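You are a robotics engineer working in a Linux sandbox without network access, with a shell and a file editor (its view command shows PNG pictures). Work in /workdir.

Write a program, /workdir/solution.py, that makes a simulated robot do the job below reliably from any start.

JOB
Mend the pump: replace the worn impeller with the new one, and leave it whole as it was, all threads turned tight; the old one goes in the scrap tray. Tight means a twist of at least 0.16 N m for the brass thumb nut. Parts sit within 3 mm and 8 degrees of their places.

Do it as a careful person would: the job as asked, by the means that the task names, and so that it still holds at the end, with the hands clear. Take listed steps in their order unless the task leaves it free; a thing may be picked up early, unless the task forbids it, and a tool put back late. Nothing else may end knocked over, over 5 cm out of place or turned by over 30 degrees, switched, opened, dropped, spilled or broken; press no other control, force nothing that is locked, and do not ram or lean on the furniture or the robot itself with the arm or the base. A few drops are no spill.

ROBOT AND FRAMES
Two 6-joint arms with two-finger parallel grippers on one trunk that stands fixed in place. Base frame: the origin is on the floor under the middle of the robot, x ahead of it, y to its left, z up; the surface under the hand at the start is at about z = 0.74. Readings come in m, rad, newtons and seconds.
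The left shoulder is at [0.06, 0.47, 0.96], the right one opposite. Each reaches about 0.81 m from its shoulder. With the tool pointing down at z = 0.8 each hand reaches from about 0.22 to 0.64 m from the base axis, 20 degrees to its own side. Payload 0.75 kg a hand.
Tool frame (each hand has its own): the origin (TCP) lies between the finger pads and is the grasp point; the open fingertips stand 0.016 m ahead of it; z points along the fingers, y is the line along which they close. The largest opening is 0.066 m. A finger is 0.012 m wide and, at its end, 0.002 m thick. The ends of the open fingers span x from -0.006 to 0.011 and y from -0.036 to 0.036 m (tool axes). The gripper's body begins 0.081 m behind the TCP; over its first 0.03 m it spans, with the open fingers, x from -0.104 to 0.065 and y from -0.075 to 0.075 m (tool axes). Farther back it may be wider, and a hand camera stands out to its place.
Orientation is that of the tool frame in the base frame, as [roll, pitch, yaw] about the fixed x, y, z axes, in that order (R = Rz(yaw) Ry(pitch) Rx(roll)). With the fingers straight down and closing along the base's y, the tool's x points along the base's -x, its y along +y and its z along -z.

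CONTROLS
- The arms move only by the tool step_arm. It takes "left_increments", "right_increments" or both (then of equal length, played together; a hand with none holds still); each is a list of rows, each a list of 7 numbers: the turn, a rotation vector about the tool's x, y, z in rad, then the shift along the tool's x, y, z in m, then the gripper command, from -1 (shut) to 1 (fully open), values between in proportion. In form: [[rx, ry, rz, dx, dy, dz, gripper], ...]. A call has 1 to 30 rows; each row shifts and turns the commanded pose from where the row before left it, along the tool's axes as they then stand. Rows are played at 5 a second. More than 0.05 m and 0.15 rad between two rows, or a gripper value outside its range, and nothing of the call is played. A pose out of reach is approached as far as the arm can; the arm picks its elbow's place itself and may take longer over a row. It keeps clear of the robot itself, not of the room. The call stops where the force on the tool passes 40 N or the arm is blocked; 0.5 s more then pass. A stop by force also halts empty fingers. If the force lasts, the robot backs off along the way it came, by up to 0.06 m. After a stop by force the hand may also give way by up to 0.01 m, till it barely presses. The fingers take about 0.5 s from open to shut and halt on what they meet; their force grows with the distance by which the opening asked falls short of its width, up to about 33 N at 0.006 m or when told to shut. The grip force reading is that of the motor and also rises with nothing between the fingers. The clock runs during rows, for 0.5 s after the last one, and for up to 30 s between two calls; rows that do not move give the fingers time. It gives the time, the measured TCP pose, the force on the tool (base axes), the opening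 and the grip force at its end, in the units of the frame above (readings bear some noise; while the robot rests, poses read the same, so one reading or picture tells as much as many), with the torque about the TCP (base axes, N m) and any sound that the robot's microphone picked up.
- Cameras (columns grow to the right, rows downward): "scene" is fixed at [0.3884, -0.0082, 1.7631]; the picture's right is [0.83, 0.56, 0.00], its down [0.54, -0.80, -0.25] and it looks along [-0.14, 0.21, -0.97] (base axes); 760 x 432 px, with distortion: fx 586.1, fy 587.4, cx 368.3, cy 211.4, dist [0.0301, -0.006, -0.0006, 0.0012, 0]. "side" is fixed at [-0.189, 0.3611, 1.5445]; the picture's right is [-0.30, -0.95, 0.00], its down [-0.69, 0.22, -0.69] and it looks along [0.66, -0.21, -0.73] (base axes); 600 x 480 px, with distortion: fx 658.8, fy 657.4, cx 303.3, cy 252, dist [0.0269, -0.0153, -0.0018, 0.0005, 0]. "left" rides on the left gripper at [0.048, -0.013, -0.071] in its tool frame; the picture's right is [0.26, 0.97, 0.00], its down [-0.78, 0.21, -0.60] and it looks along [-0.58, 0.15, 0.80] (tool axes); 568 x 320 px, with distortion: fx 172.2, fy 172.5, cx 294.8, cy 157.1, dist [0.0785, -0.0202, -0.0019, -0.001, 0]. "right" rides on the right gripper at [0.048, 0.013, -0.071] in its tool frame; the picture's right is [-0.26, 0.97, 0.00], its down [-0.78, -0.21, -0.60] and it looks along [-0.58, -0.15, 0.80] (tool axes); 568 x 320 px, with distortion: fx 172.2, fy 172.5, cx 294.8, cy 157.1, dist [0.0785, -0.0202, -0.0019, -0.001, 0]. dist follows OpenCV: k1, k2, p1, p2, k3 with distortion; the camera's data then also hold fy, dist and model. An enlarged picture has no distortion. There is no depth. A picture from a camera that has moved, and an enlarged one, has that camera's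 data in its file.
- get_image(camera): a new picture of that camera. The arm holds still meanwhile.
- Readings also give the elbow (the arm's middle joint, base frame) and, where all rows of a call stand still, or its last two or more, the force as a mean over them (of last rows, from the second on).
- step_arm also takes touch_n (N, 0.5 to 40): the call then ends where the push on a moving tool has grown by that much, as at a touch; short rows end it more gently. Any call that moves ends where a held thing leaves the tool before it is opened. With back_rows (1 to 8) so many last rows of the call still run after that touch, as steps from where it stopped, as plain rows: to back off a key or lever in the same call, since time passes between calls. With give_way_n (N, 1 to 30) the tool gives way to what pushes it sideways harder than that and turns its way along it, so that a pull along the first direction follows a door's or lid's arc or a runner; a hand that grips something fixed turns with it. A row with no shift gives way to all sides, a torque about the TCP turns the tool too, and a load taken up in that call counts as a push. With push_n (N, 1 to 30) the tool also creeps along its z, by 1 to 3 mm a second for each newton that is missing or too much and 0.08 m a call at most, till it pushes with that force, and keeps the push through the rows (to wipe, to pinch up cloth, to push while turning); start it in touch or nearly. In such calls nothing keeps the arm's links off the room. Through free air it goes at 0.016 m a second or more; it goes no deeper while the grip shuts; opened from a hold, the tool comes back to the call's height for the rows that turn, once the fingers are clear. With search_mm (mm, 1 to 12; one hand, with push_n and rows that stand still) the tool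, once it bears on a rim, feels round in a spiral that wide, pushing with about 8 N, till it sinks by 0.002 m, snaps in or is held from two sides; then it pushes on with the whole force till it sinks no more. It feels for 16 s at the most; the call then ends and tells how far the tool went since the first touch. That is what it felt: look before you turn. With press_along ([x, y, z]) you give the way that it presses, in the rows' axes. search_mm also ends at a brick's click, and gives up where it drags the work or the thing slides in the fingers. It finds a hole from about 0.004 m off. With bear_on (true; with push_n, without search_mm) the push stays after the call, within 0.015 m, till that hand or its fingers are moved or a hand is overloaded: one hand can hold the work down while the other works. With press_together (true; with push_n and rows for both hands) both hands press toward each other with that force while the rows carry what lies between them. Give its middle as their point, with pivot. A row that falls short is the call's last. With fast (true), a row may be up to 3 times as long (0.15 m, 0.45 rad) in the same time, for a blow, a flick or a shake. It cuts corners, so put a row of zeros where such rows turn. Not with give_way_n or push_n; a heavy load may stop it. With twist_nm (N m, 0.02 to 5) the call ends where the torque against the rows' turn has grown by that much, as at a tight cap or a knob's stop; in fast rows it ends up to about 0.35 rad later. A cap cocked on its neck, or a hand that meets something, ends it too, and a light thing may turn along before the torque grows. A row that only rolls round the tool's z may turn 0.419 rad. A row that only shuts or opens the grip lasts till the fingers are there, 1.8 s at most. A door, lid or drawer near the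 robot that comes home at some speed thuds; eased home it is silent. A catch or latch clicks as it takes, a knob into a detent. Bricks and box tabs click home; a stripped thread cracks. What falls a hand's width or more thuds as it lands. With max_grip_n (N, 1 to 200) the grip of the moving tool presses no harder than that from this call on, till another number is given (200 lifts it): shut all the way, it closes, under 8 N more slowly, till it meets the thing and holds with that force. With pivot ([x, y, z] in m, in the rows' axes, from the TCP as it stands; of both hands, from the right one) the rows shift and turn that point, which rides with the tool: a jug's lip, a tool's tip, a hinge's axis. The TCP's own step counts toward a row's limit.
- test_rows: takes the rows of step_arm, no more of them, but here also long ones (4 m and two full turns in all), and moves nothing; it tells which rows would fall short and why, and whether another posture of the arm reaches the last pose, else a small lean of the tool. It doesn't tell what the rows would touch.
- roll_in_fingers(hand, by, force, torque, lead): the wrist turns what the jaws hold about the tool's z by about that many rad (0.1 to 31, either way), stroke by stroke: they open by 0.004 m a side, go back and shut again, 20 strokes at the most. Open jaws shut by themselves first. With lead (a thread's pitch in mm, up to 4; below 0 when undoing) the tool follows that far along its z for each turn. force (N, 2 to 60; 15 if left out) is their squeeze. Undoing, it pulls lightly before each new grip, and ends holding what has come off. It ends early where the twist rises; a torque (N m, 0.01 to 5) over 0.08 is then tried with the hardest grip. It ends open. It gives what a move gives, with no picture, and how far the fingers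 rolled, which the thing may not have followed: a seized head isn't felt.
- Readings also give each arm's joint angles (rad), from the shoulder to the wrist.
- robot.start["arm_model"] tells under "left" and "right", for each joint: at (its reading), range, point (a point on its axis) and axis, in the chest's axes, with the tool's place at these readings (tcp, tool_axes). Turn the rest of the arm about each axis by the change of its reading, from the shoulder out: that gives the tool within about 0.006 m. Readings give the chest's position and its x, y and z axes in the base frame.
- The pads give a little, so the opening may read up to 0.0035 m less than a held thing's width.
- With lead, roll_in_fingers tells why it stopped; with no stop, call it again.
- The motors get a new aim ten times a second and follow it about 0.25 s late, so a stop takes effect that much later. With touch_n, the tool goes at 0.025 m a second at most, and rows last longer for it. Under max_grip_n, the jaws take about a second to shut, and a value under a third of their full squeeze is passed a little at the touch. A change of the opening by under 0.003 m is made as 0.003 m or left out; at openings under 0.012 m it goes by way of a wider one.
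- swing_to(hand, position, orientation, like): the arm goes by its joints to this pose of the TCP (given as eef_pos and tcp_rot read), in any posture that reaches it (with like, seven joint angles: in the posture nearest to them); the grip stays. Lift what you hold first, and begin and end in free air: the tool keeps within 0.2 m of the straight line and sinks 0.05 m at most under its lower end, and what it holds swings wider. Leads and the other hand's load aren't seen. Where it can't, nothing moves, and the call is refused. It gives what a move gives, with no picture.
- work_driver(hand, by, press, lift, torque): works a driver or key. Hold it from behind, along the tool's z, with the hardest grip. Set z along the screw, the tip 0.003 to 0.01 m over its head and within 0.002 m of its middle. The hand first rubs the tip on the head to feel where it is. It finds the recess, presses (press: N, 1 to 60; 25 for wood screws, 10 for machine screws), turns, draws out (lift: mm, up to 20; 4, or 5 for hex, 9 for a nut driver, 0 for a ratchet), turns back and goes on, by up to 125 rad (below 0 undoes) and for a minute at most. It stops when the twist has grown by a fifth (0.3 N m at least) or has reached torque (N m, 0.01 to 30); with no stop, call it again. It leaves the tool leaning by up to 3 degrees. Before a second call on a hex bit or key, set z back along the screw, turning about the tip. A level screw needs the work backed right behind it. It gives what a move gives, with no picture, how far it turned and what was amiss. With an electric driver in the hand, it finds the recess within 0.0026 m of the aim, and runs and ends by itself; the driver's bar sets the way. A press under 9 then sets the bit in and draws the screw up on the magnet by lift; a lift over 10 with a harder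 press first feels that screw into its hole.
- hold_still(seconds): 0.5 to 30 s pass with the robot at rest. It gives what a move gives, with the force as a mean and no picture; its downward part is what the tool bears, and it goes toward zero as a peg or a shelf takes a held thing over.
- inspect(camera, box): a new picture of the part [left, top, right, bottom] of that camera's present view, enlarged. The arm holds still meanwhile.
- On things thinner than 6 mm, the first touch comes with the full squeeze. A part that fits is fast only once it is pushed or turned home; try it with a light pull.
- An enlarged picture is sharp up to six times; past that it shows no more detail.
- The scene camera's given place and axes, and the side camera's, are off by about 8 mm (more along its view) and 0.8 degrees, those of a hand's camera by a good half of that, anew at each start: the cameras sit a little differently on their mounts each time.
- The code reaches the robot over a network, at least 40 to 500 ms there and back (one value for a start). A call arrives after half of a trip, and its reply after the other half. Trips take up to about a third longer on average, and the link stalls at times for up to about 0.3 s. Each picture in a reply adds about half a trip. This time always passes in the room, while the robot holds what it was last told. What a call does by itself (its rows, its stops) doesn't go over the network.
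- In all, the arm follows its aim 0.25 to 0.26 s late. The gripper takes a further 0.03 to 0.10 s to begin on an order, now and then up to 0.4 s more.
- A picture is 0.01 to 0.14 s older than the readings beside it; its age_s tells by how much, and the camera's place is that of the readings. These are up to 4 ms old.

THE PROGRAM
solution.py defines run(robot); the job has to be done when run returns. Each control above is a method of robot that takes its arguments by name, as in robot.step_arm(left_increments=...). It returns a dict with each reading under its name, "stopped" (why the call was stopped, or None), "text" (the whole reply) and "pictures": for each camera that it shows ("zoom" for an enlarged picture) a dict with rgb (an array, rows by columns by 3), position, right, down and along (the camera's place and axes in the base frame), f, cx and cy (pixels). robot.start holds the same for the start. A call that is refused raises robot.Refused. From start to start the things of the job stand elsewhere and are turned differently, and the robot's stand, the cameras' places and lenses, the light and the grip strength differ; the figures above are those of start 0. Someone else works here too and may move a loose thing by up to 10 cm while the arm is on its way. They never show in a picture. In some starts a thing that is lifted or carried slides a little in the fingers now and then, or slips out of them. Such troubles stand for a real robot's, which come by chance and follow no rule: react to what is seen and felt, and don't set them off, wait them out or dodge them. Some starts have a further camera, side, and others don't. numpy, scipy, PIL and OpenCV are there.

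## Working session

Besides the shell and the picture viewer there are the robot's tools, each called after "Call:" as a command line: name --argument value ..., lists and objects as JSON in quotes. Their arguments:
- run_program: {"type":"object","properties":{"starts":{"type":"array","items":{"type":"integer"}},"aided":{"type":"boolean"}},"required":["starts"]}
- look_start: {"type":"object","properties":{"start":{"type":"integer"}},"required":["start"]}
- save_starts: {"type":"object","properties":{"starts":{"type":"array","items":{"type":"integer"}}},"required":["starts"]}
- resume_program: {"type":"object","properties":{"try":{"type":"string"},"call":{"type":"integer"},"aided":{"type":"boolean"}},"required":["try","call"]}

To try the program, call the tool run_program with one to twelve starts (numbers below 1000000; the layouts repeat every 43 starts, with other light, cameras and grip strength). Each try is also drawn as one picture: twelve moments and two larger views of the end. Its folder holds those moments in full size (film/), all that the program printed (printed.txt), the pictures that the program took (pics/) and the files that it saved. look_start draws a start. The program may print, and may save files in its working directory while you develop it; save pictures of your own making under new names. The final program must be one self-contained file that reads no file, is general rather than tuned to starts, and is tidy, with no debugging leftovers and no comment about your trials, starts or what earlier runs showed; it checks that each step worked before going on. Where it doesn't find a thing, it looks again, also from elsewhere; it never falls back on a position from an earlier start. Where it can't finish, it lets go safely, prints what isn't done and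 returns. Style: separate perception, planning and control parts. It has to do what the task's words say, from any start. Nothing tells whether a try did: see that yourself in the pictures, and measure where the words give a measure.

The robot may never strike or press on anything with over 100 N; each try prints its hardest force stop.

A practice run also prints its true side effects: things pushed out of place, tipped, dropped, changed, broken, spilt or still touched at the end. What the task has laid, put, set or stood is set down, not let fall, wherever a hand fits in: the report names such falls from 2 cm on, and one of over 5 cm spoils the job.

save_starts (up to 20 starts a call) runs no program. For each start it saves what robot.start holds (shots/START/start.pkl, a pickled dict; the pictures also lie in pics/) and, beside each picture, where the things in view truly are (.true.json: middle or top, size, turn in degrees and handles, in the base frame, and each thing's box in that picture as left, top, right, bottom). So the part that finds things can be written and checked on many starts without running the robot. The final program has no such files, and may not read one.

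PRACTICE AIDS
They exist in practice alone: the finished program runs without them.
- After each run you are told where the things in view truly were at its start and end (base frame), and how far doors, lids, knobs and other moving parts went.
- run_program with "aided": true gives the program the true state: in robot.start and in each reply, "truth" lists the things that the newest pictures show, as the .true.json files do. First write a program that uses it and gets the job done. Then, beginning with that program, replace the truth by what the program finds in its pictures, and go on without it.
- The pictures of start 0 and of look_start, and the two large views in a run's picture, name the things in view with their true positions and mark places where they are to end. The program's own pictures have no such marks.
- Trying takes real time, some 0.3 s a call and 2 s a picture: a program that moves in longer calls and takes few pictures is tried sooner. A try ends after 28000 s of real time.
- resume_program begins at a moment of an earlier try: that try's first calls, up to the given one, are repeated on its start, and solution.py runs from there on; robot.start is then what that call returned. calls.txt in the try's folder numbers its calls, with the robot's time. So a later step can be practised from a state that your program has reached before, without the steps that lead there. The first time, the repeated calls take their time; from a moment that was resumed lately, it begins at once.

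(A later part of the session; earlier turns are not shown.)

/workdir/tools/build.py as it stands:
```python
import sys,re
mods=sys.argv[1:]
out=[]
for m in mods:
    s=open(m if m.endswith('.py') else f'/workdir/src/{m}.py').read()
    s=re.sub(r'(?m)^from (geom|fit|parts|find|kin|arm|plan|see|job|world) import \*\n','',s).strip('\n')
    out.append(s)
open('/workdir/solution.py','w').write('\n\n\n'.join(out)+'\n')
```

View /workdir/runs/031_start58/film.png

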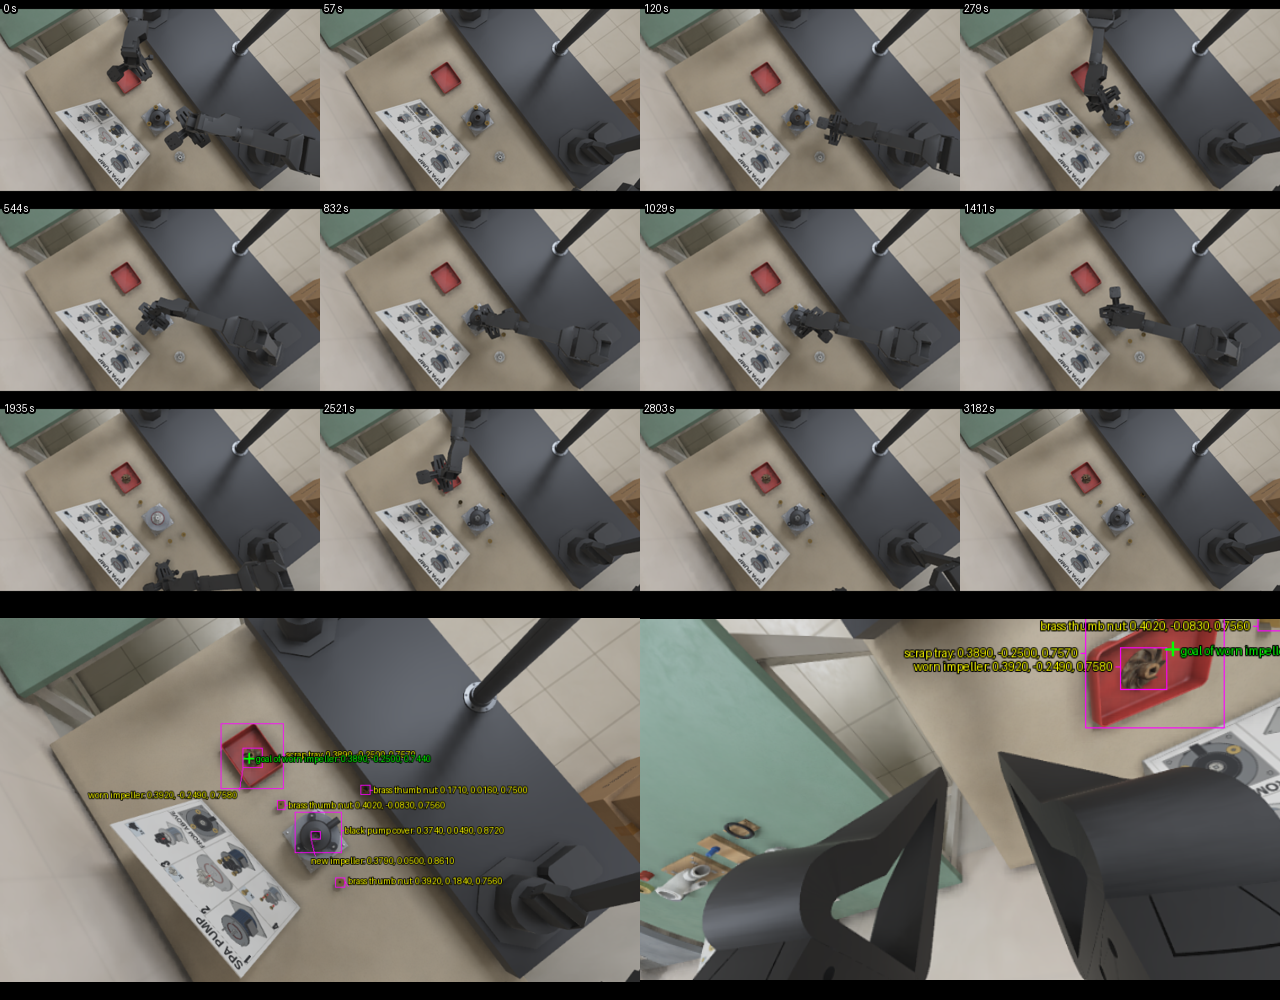

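```bash
cd /workdir; python tools/lg.py 031_start58 875 905 -v | cut -c1-170 | head -50; ls runs/031_start58/film | tail -4; sed -n '1409,$p' runs/031_start58/log.txt | grep "> seek\|fit .*nut" | awk '/seek/{s=$0; n=0} /fit/{ if ($11<230 || substr($10,2)+0<215) print s" :: "$0}' | cut -c1-200 | head -30
```

```text
    . l #875 n3 [296.3 197.5 781.2 y-46 t164.8] s0.322 F [ 6 -7 -9] Tt -0.07 w 32.3
    . l #876 n3 [294.8 199.0 779.9 y-45 t165.4] s0.321 F [-2  4  4] Tt 0.05 w 32.3
    . l #877 n3 [296.1 197.6 779.8 y-46 t164.9] s0.322 F [0 0 6] Tt 0.03 w 32.3
    . l #878 n2 [295.7 197.3 779.7 y-46 t164.9] s0.322 F [-2  0 -4] Tt -0.10 w 32.3
    > locate  left far nut #878
     fit 392 nut sup 0.67 n 195 m 0.67  [295.0 198.7 740.4 y15 t0.2] moved [-0.5  0.1  0.1  0.1  0.2 -0. ]
   . l #880 n2 [296.4 197.8 780.0 y-46 t164.9] s0.322 F [0 2 0] Tt 0.06 w 22.8
   . l #881 n6 [297.3 196.9 792.6 y-46 t165.0] s0.324 F [  0   2 -10] Tt 0.05 w 22.8
   . l #882 n5 [297.9 196.4 816.7 y-46 t164.5] s0.326 F [  0  -1 -11] Tt -0.07 w 22.8
   fit 393 nut sup 0.69 n 162 m 0.63  [296.9 196.9 777.3 y15 t0.6] moved [-0.1 -0.4  0.2 -0.   0.4 -0. ]
   fit 394 nut sup 0.69 n 161 m 0.63  [297.0 196.9 777.3 y15 t0.6] moved [-1.6  1.2  2.6 -0.   0.5 -0. ]
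  < pick True
  > deliver  Carry(0.7115 left [0.4 -0.6 39.4 y-60 t165.0] 0.0216 True None) #883
   > landing  left  #883
   < landing [415.9 51.0 858.0 y16 t0.0]
   > slide_on  left [415.9 51.0 858.0 y16 t0.0] #883
    > travel  left [416.7 50.3 928.5 y-45 t164.6] #883
     . l #884 n38 [299.0 197.9 894.0 y-46 t164.6] s0.346 F [0 1 0] Tt 0.05 w 0.0 STOP stopped in row 6 (left hand): the held thing left the tool; the commanded pose is no
     SOUND heard: thud
     !! travel Mishap the far nut left the fingers
    !! slide_on Mishap the far nut left the fingers
   !! deliver Mishap the far nut left the fingers
  !! bring Mishap the far nut left the fingers
 !! screw_on Mishap the far nut left the fingers
> back_off  #884
 . l #885 n2 [299.0 197.9 894.0 y-46 t164.6] s0.346 F [ 0  0 -1] Tt 0.04 w 0.0
 . l #886 n2 [298.0 197.3 893.9 y-46 t164.5] s0.346 F [ 0 -1  1] Tt -0.04 w 33.0
 . l #887 n6 [298.3 198.2 923.3 y-45 t164.8] s0.358 F [ 2  0 -8] Tt -0.01 w 33.0
> find  far nut #887
 > stow  #887
  > travel  left [276.7 508.2 1060.0 y10 t180.0] #887
   . l #889 n36 [275.0 509.2 1060.9 y10 t179.7] s0.386 F [ 2 -1 -7] Tt 0.02 w 33.0
 > seek scene  far nut [0.298 0.198 0.74 ] 0.15 #889
  fit 395 nut sup 0.37 n 157 m 0.37  [305.8 106.6 741.5 y7 t12.8] moved [-1.   0.1  0.   1.1  0.4 -0.3]
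  fit 396 nut sup 0.37 n 156 m 0.37  [312.4 109.6 739.8 y12 t0.0] moved [-0.6 -0.2 -0.2  0.  -0.   0. ]
  fit 397 nut sup 0.47 n 172 m 0.44  [317.4 87.7 751.4 y84 t89.2] moved [ 1.7  0.2 -0.2  0.8 -0.1 -0.2]
  fit 398 nut sup 0.48 n 183 m 0.45  [332.0 107.9 747.2 y-179 t83.2] moved [-0.1  1.   0.2  0.1 -5.2  0.6]
  fit 399 nut sup 0.29 n 202 m 0.30  [310.9 113.6 773.2 y12 t177.0] moved [ 0.9  2.2  0.2 -2.9  0.8  0. ]
  fit 400 nut sup 0.33 n 132 m 0.34  [393.9 196.9 745.6 y10 t54.7] moved [ 0.7  1.1  0.4  4.1 -0.5  4.5]
  fit 401 nut sup 0.38 n 132 m 0.38  [389.6 189.6 740.5 y0 t0.2] moved [ 0.1  0.3  0.5  0.2 -0.   0. ]
  fit 402 nut sup 0.20 n 138 m 0.26  [380.5 176.3 751.2 y99 t88.5] moved [-0.2  0.4 -0.4  1.5  0.2  3.4]
  fit 403 nut sup 0.33 n 104 m 0.34  [397.1 201.3 746.7 y-144 t81.6] moved [ 0.6 -0.6 -0.3  2.1 -2.9 -0. ]
  fit 404 nut sup 0.29 n 100 m 0.32  [380.0 186.8 772.9 y0 t177.1] moved [-0.5 -1.  -0.1 -1.   2.7  0.1]
  fit 405 nut sup 0.38 n 140 m 0.38  [394.3 192.8 741.9 y15 t10.9] moved [-1.4  0.1  0.4 -0.6  2.1  0.1]
  fit 406 nut sup 0.35 n 135 m 0.35  [389.6 189.4 740.4 y12 t0.1] moved [ 0.1  0.   0.4  0.1 -0.1 -0. ]
  fit 407 nut sup 0.27 n 216 m 0.28  [392.8 179.4 751.5 y96 t88.2] moved [ 0.1  0.5 -0.1  1.8  0.2 -0.2]
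  fit 408 nut sup 0.32 n 103 m 0.34  [401.1 196.9 746.9 y-157 t80.5] moved [-0.2 -0.5 -0.1  0.8 -2.4 -1.3]
  fit 409 nut sup 0.29 n 204 m 0.30  [391.8 193.2 773.6 y12 t178.4] moved [-0.6  0.9  0.6 -1.  -1.3  0. ]
  fit 410 nut sup 0.32 n 175 m 0.32  [308.7 120.1 742.3 y22 t21.9] moved [ 2.4 -0.5 -0.7 -2.2 -4.8 -1.4]
  fit 411 nut sup 0.35 n 132 m 0.35  [313.1 107.7 740.3 y12 t0.1] moved [ 0.1 -0.6  0.3  0.1  0.   0. ]
08_1935s.png
09_2521s.png
10_2803s.png
11_3182s.png
 ::     fit 387 nut sup 0.73 n 174 m 0.73  [295.5 198.6 740.2 y22 t0.1] moved [ 0.3 -0.  -0.1  0.1  0.1 -0. ]
 ::     fit 388 nut sup 0.74 n 175 m 0.74  [295.5 198.6 740.2 y12 t0.1] moved [ 0.3 -0.  -0.1  0.1  0.1 -0. ]
 ::     fit 389 nut sup 0.23 n 227 m 0.23  [302.3 207.1 753.9 y-99 t90.8] moved [-0.7  1.1  2.   0.8 -0.1 -2.7]
 ::     fit 390 nut sup 0.27 n 213 m 0.27  [325.2 200.3 744.2 y-169 t82.6] moved [ 2.1 -1.6 -3.1  0.6 -4.6 -1.6]
 ::     fit 391 nut sup 0.25 n 224 m 0.25  [298.6 194.9 774.8 y12 t177.5] moved [-1.2 -0.7  1.4  2.2 -1.1 -0. ]
 ::      fit 392 nut sup 0.67 n 195 m 0.67  [295.0 198.7 740.4 y15 t0.2] moved [-0.5  0.1  0.1  0.1  0.2 -0. ]
 ::    fit 393 nut sup 0.69 n 162 m 0.63  [296.9 196.9 777.3 y15 t0.6] moved [-0.1 -0.4  0.2 -0.   0.4 -0. ]
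 ::    fit 394 nut sup 0.69 n 161 m 0.63  [297.0 196.9 777.3 y15 t0.6] moved [-1.6  1.2  2.6 -0.   0.5 -0. ]
 > seek scene  far nut [0.298 0.198 0.74 ] 0.15 #889 ::   fit 395 nut sup 0.37 n 157 m 0.37  [305.8 106.6 741.5 y7 t12.8] moved [-1.   0.1  0.   1.1  0.4 -0.3]
 > seek scene  far nut [0.298 0.198 0.74 ] 0.15 #889 ::   fit 396 nut sup 0.37 n 156 m 0.37  [312.4 109.6 739.8 y12 t0.0] moved [-0.6 -0.2 -0.2  0.  -0.   0. ]
 > seek scene  far nut [0.298 0.198 0.74 ] 0.15 #889 ::   fit 397 nut sup 0.47 n 172 m 0.44  [317.4 87.7 751.4 y84 t89.2] moved [ 1.7  0.2 -0.2  0.8 -0.1 -0.2]
 > seek scene  far nut [0.298 0.198 0.74 ] 0.15 #889 ::   fit 398 nut sup 0.48 n 183 m 0.45  [332.0 107.9 747.2 y-179 t83.2] moved [-0.1  1.   0.2  0.1 -5.2  0.6]
 > seek scene  far nut [0.298 0.198 0.74 ] 0.15 #889 ::   fit 399 nut sup 0.29 n 202 m 0.30  [310.9 113.6 773.2 y12 t177.0] moved [ 0.9  2.2  0.2 -2.9  0.8  0. ]
 > seek scene  far nut [0.298 0.198 0.74 ] 0.15 #889 ::   fit 400 nut sup 0.33 n 132 m 0.34  [393.9 196.9 745.6 y10 t54.7] moved [ 0.7  1.1  0.4  4.1 -0.5  4.5]
 > seek scene  far nut [0.298 0.198 0.74 ] 0.15 #889 ::   fit 401 nut sup 0.38 n 132 m 0.38  [389.6 189.6 740.5 y0 t0.2] moved [ 0.1  0.3  0.5  0.2 -0.   0. ]
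 > seek scene  far nut [0.298 0.198 0.74 ] 0.15 #889 ::   fit 402 nut sup 0.20 n 138 m 0.26  [380.5 176.3 751.2 y99 t88.5] moved [-0.2  0.4 -0.4  1.5  0.2  3.4]
 > seek scene  far nut [0.298 0.198 0.74 ] 0.15 #889 ::   fit 403 nut sup 0.33 n 104 m 0.34  [397.1 201.3 746.7 y-144 t81.6] moved [ 0.6 -0.6 -0.3  2.1 -2.9 -0. ]
 > seek scene  far nut [0.298 0.198 0.74 ] 0.15 #889 ::   fit 404 nut sup 0.29 n 100 m 0.32  [380.0 186.8 772.9 y0 t177.1] moved [-0.5 -1.  -0.1 -1.   2.7  0.1]
 > seek scene  far nut [0.298 0.198 0.74 ] 0.15 #889 ::   fit 405 nut sup 0.38 n 140 m 0.38  [394.3 192.8 741.9 y15 t10.9] moved [-1.4  0.1  0.4 -0.6  2.1  0.1]
 > seek scene  far nut [0.298 0.198 0.74 ] 0.15 #889 ::   fit 406 nut sup 0.35 n 135 m 0.35  [389.6 189.4 740.4 y12 t0.1] moved [ 0.1  0.   0.4  0.1 -0.1 -0. ]
 > seek scene  far nut [0.298 0.198 0.74 ] 0.15 #889 ::   fit 407 nut sup 0.27 n 216 m 0.28  [392.8 179.4 751.5 y96 t88.2] moved [ 0.1  0.5 -0.1  1.8  0.2 -0.2]
 > seek scene  far nut [0.298 0.198 0.74 ] 0.15 #889 ::   fit 408 nut sup 0.32 n 103 m 0.34  [401.1 196.9 746.9 y-157 t80.5] moved [-0.2 -0.5 -0.1  0.8 -2.4 -1.3]
 > seek scene  far nut [0.298 0.198 0.74 ] 0.15 #889 ::   fit 409 nut sup 0.29 n 204 m 0.30  [391.8 193.2 773.6 y12 t178.4] moved [-0.6  0.9  0.6 -1.  -1.3  0. ]
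 > seek scene  far nut [0.298 0.198 0.74 ] 0.15 #889 ::   fit 410 nut sup 0.32 n 175 m 0.32  [308.7 120.1 742.3 y22 t21.9] moved [ 2.4 -0.5 -0.7 -2.2 -4.8 -1.4]
 > seek scene  far nut [0.298 0.198 0.74 ] 0.15 #889 ::   fit 411 nut sup 0.35 n 132 m 0.35  [313.1 107.7 740.3 y12 t0.1] moved [ 0.1 -0.6  0.3  0.1  0.   0. ]
 > seek scene  far nut [0.298 0.198 0.74 ] 0.15 #889 ::   fit 412 nut sup 0.31 n 213 m 0.31  [303.7 90.7 751.4 y74 t87.6] moved [ 0.3 -0.5 -0.2  2.2 -0.7  1.5]
 > seek scene  far nut [0.298 0.198 0.74 ] 0.15 #889 ::   fit 413 nut sup 0.40 n 210 m 0.40  [332.1 112.6 747.1 y179 t83.7] moved [ 0.  -0.2  0.1 -0.2 -5.7 -0.7]
 > seek scene  far nut [0.298 0.198 0.74 ] 0.15 #889 ::   fit 414 nut sup 0.29 n 196 m 0.30  [312.6 112.4 772.9 y0 t174.9] moved [ 1.2  1.  -0.1 -5.1  0.1  0.1]
 > seek scene  far nut [0.298 0.198 0.74 ] 0.15 #889 ::   fit 415 nut sup 0.37 n 177 m 0.36  [330.1 113.3 744.1 y16 t41.8] moved [ 0.9  0.2 -0.1  2.6 -2.3  1.8]
 > seek scene  far nut [0.298 0.198 0.74 ] 0.15 #889 ::   fit 416 nut sup 0.36 n 159 m 0.36  [312.0 109.5 739.9 y0 t0.1] moved [-1.   1.1 -0.1  0.1  0.   0. ]
```

```bash
cd /workdir; python tools/lg.py 031_start56 600 660 | cut -c1-170 | head -40; python tools/lg.py 031_start57 785 850 -v | cut -c1-170 | head -70
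```

```text
    > locate  left worn impeller 0.006 0.2618 #601
     fit 337 imp sup 0.74 n 654 m 0.74 bore 0.89 [304.9 -41.4 740.2 y-60 t0.0] moved [-0.5  0.6  0.4 -0.  -0.   0.1]
 > carry  worn impeller False #602
 < carry Carry(3.784e-07 right [-1.7 3.0 32.8 y120 t180.0] 0.0176 True None)
 > pick  worn impeller Carry(3.784e-07 right [-1.7 3.0 32.8 y120 t180.0] 0.0176 True None) #602
  > travel  right [306.6 -38.3 818.0 y60 t180.0] #603
   > stow  #603
    > travel  left [276.7 508.2 1060.0 y10 t180.0] #603
  > locate  right worn impeller 0.018 3.142 #609
   fit 338 imp sup 0.03 n 613 m 0.05 bore 0.06 [317.3 -36.0 742.8 y-83 t0.0] moved [-1.  -0.7  2.7 -0.  -0.  -1.2]
   !! locate Mishap the worn impeller is not where it was
  !! pick Mishap the worn impeller is not where it was
 !! bring Mishap the worn impeller is not where it was
> back_off  #610
> find  worn impeller #613
 > stow  #613
  > travel  right [276.7 -508.2 1060.0 y-10 t180.0] #613
 > seek scene  worn impeller [ 0.305 -0.041  0.74 ] 0.15 #616
  fit 339 imp sup 0.73 n 298 m 0.73 bore nan [383.0 23.0 764.5 y20 t174.7] moved [ 0.2 -0.2 -3.5  5.2 -0.9 -3.6]
  fit 340 imp sup 0.75 n 296 m 0.75 bore nan [382.3 22.4 760.6 y-32 t174.9] moved [-0.7 -0.5 -3.9 -0.2  0.2 -7.2]
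  fit 341 imp sup 0.76 n 714 m 0.76 bore 0.92 [379.9 20.6 744.2 y25 t0.3] moved [ 0.   0.5  4.2  0.1 -0.3  2.7]
  fit 342 imp sup 0.74 n 714 m 0.74 bore 0.39 [380.4 21.0 746.6 y70 t0.7] moved [ 0.5  0.4  2.4  0.1 -0.3  0.1]
  fit 343 imp sup 0.55 n 301 m 0.55 bore nan [382.6 23.2 762.5 y-161 t144.5] moved [ 0.7 -0.5 -3.6 -0.7 -9.   2.1]
  fit 344 imp sup 0.58 n 296 m 0.58 bore nan [382.2 22.7 758.8 y155 t145.2] moved [-0.4 -0.5 -3.8  0.1 -0.7  1.1]
  fit 345 imp sup 0.70 n 297 m 0.70 bore nan [383.6 23.6 764.4 y-120 t149.5] moved [ 0.3  1.  -1.7 11.1 -7.6 -5.8]
  fit 346 imp sup 0.71 n 297 m 0.71 bore nan [383.4 23.4 763.4 y-166 t149.9] moved [-0.2 -0.2 -1.   0.4 -0.3 -0.6]
  fit 347 imp sup 0.49 n 679 m 0.49 bore 0.58 [384.9 24.2 750.4 y-66 t21.3] moved [-3.3 -0.6 -1.9 -1.7  4.4 -0.6]
  fit 348 imp sup 0.51 n 683 m 0.51 bore 0.45 [383.4 22.3 743.9 y-24 t20.8] moved [-1.5 -1.8 -6.5  0.3  0.8 -2.7]
  fit 349 imp sup 0.57 n 711 m 0.57 bore 0.35 [380.7 21.3 751.0 y-64 t26.5] moved [ 0.1 -0.3 -1.2 -1.1 -0.2  1.2]
  fit 350 imp sup 0.57 n 712 m 0.57 bore 0.28 [380.5 21.1 749.8 y-19 t26.3] moved [-0.2 -0.2 -1.2 -0.2 -0.4  0.5]
 < seek 0.76 [379.9 20.6 744.2 y25 t0.3] 17s
 > second_look  worn impeller [379.9 20.6 744.2 y25 t0.0] #623
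  > travel  left [340.7 43.2 852.3 y-30 t171.0] 0.025 #623
  fit 351 imp sup 0.73 n 662 m 0.73 bore 0.89 [379.4 20.3 740.4 y25 t0.1] moved [ 1.  -0.3 -0.8  0.1 -0.1  0.1]
  fit 352 imp sup 0.71 n 662 m 0.71 bore 0.34 [379.3 20.3 740.4 y70 t0.1] moved [-0.  0.  0.  0.  0.  0.]
 < second_look 0.73 [379.4 20.3 740.4 y25 t0.1]
< find None 19s
> bring  worn impeller #628
 > carry  worn impeller False #628
 < carry Carry(0.9526 right [-0.1 -0.2 34.7 y60 t160.0] 0.0176 True None)
   . r #785 n3 [429.8 40.2 880.8 y60 t150.6] s0.548 F [-5 -8  0] Tt 0.08 w 28.6
   . r #786 n3 [429.1 40.5 881.0 y61 t150.8] s0.548 F [-10 -13   0] Tt 0.05 w 28.6
   . r #787 n3 [432.1 41.7 883.3 y61 t150.1] s0.549 F [-3 -6  1] Tt -0.03 w 28.6
   . r #788 n3 [428.9 40.2 882.5 y60 t151.2] s0.549 F [-14 -17   0] Tt 0.07 w 28.6
   . r #789 n3 [431.3 41.4 883.3 y61 t150.4] s0.549 F [0 1 3] Tt -0.04 w 28.6
   . r #790 n3 [431.5 41.7 883.0 y61 t150.3] s0.549 F [4 6 4] Tt -0.05 w 28.6
   . r #791 n3 [430.8 39.2 879.7 y61 t151.0] s0.548 F [ 0 -1  1] Tt -0.02 w 28.6
   . r #792 n3 [430.1 40.0 880.1 y61 t150.9] s0.549 F [-1 -2 -7] Tt 0.07 w 28.6
   . r #793 n3 [432.4 42.9 887.0 y60 t149.4] s0.548 F [11 17 -3] Tt 0.09 w 28.6
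   . r #794 n3 [430.2 42.6 885.4 y61 t149.6] s0.548 F [12 19 -2] Tt 0.04 w 28.6
   . r #795 n3 [429.9 40.8 883.3 y61 t149.9] s0.547 F [13 19 -1] Tt -0.01 w 28.6
   . r #796 n2 [431.1 39.8 883.1 y60 t150.0] s0.546 F [-1  0 -2] Tt 0.06 w 28.6
   > locate  right worn impeller #796
    fit 332 imp sup 0.63 n 526 m 0.61 bore 0.79 [432.2 42.5 847.0 y0 t0.1] moved [ 0.4 -0.1 -0.4 -0.1  0.  -0.3]
   . r #798 n3 [431.1 41.6 881.3 y60 t149.6] s0.546 F [-2 -2  4] Tt 0.03 w 28.6
   . r #799 n3 [431.1 38.4 879.3 y60 t150.6] s0.547 F [ -9 -14   1] Tt 0.05 w 28.6
   . r #800 n3 [431.5 40.5 882.1 y60 t150.2] s0.548 F [-13 -19   0] Tt 0.03 w 28.6
   . r #801 n2 [431.6 40.7 882.2 y60 t150.2] s0.548 F [ 7 10  2] Tt 0.04 w 28.6
  . r #802 n2 [431.3 40.7 882.1 y60 t150.2] s0.548 F [7 9 0] Tt -0.04 w 17.5
  . r #803 n6 [430.5 40.5 886.1 y59 t150.7] s0.549 F [  3   6 -13] Tt 0.07 w 17.5
  !! pick Mishap the worn impeller did not come along
 !! bring Mishap the worn impeller did not come along
> back_off  #803
 . r #804 n2 [431.1 40.7 888.3 y59 t150.3] s0.549 F [ 9 12  2] Tt 0.02 w 17.5
 . r #805 n2 [431.0 40.3 888.0 y59 t150.4] s0.549 F [2 5 0] Tt 0.02 w 28.6
 . r #806 n6 [429.6 39.0 916.5 y59 t150.7] s0.554 F [-1 -2 -8] Tt 0.05 w 28.6
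> find  worn impeller #806
 > travel  right [388.5 17.5 922.8 y30 t153.0] 0.025 #806
  . r #807 n21 [390.1 15.8 923.0 y30 t153.1] s0.534 F [2 3 5] Tt -0.03 w 28.6
 . r #808 n2 [389.6 15.6 921.3 y30 t153.3] s0.534 F [-2 -1  4] Tt 0.06 w 65.5
 fit 333 imp sup 0.67 n 603 m 0.67 bore 0.84 [431.9 42.7 847.4 y0 t0.1] moved [-0.3 -0.1 -0.1  0.   0.1  0.2]
 > second_look  worn impeller [431.9 42.7 847.4 y0 t0.0] #809
  > travel  right [369.4 6.6 936.9 y30 t153.0] 0.025 #809
   . r #810 n7 [370.1 6.6 938.2 y30 t152.8] s0.521 F [10 19  0] Tt -0.07 w 65.5
  fit 334 imp sup 0.66 n 606 m 0.66 bore 0.84 [431.6 42.4 847.2 y0 t0.1] moved [ 2.8  1.3 -1.7 -0.   0.1 -0. ]
  fit 335 imp sup 0.64 n 608 m 0.64 bore 0.46 [431.6 42.4 847.3 y45 t0.2] moved [-0.1 -0.   0.1 -0.   0.  -0. ]
 < second_look 0.66 [431.6 42.4 847.2 y0 t0.1]
> bring  worn impeller #811
 > carry  worn impeller False #811
 < carry Carry(3.048 right [-2.1 -7.9 31.3 y-105 t150.0] 0.0176 True None)
 > pick  worn impeller Carry(3.048 right [-2.1 -7.9 31.3 y-105 t150.0] 0.0176 True None) #811
  . r #812 n2 [369.2 6.1 938.1 y30 t152.8] s0.520 F [ 3  4 -5] Tt 0.06 w 28.6
  > travel  right [429.5 34.5 923.5 y-105 t150.0] #812
   . r #813 n28 [429.6 34.3 920.4 y-105 t150.3] s0.557 F [-6 -8  0] Tt 0.06 w 28.6
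  > locate  right worn impeller 0.018 3.142 #813
   fit 336 imp sup 0.71 n 479 m 0.62 bore 0.88 [432.5 43.0 848.4 y0 t0.1] moved [-0.6  0.6  1.2 -0.   0.1  0.2]
   fit 337 imp sup 0.67 n 479 m 0.60 bore 0.35 [432.5 43.0 848.5 y45 t0.2] moved [ 0.  -0.   0.1 -0.1 -0.1  0.1]
  > come_down  right worn impeller [-2.1 -7.9 31.3 y-105 t150.0] #814
   . r #815 n4 [430.5 35.2 897.5 y-105 t150.2] s0.553 F [2 1 5] Tt 0.06 w 28.6
   . r #816 n2 [430.1 35.5 897.0 y-105 t150.2] s0.553 F [ 5  6 -1] Tt 0.04 w 28.6
   . r #817 n6 [430.3 34.9 880.2 y-105 t150.1] s0.549 F [3 3 4] Tt 0.04 w 28.6
   . r #818 n2 [430.2 34.3 878.4 y-105 t150.1] s0.548 F [ 9 11  0] Tt -0.07 w 28.6
   > locate  right worn impeller #818
    fit 338 imp sup 0.70 n 440 m 0.61 bore 0.85 [432.3 43.0 847.8 y-0 t0.2] moved [-0.2  0.  -0.6  0.1  0.2 -0.4]
  . r #820 n2 [429.7 34.2 878.6 y-105 t150.2] s0.548 F [2 2 1] Tt 0.04 w 17.5
  . r #821 n6 [429.4 33.7 888.8 y-104 t150.1] s0.549 F [ 1  0 -9] Tt 0.01 w 17.5
  . r #822 n6 [428.8 33.1 915.9 y-105 t150.1] s0.554 F [-1 -3 -9] Tt -0.01 w 17.5
  fit 339 imp sup 0.69 n 354 m 0.55 bore 0.80 [431.4 42.3 884.9 y-0 t0.6] moved [-0.1  0.1 -0.6  0.6  0.  -0.1]
  fit 340 imp sup 0.69 n 354 m 0.55 bore 0.80 [431.4 42.3 884.9 y-0 t0.6] moved [-0.1  0.1 -0.6  0.6  0.  -0.1]
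 < pick True
 > deliver  Carry(3.048 right [-2.1 -7.9 31.3 y-105 t150.0] 0.0176 True None) #823
  > landing  right  #823
  < landing [441.5 -257.8 744.0 y60 t0.0]
  > lay_in_tray  right [441.5 -257.8 744.0 y60 t0.0] #823
   > travel  right [447.8 -264.0 850.5 y-44 t150.7] #823
    . r #825 n41 [449.2 -263.6 849.4 y-45 t150.5] s0.482 F [4 0 5] Tt 0.03 w 17.5
   > locate  right scrap tray 0.018 0.1745 #825
    fit 341 tray sup 0.54 n 410 m 0.46  [441.0 -257.5 740.0 y0 t0.0] moved [-0.4  0.3  0.  -0.   0.   0.4]
   > set_down  right [441.0 -257.5 744.0 y60 t0.0] #826
    > travel  right [447.4 -263.7 805.5 y-44 t150.7] #826
```

```bash
cd /workdir && wc -l src/*.py && cat tools/mk.sh
```

```text
   180 src/arm.py
    77 src/find.py
   269 src/fit.py
   121 src/geom.py
   557 src/job.py
   120 src/kin.py
   170 src/parts.py
   319 src/plan.py
   170 src/see.py
   174 src/world.py
  2157 total
#!/bin/sh
cd /workdir; python tools/build.py geom fit parts find world see kin plan arm job "$@" && python -c "
import solution"; rm -f log.txt
```

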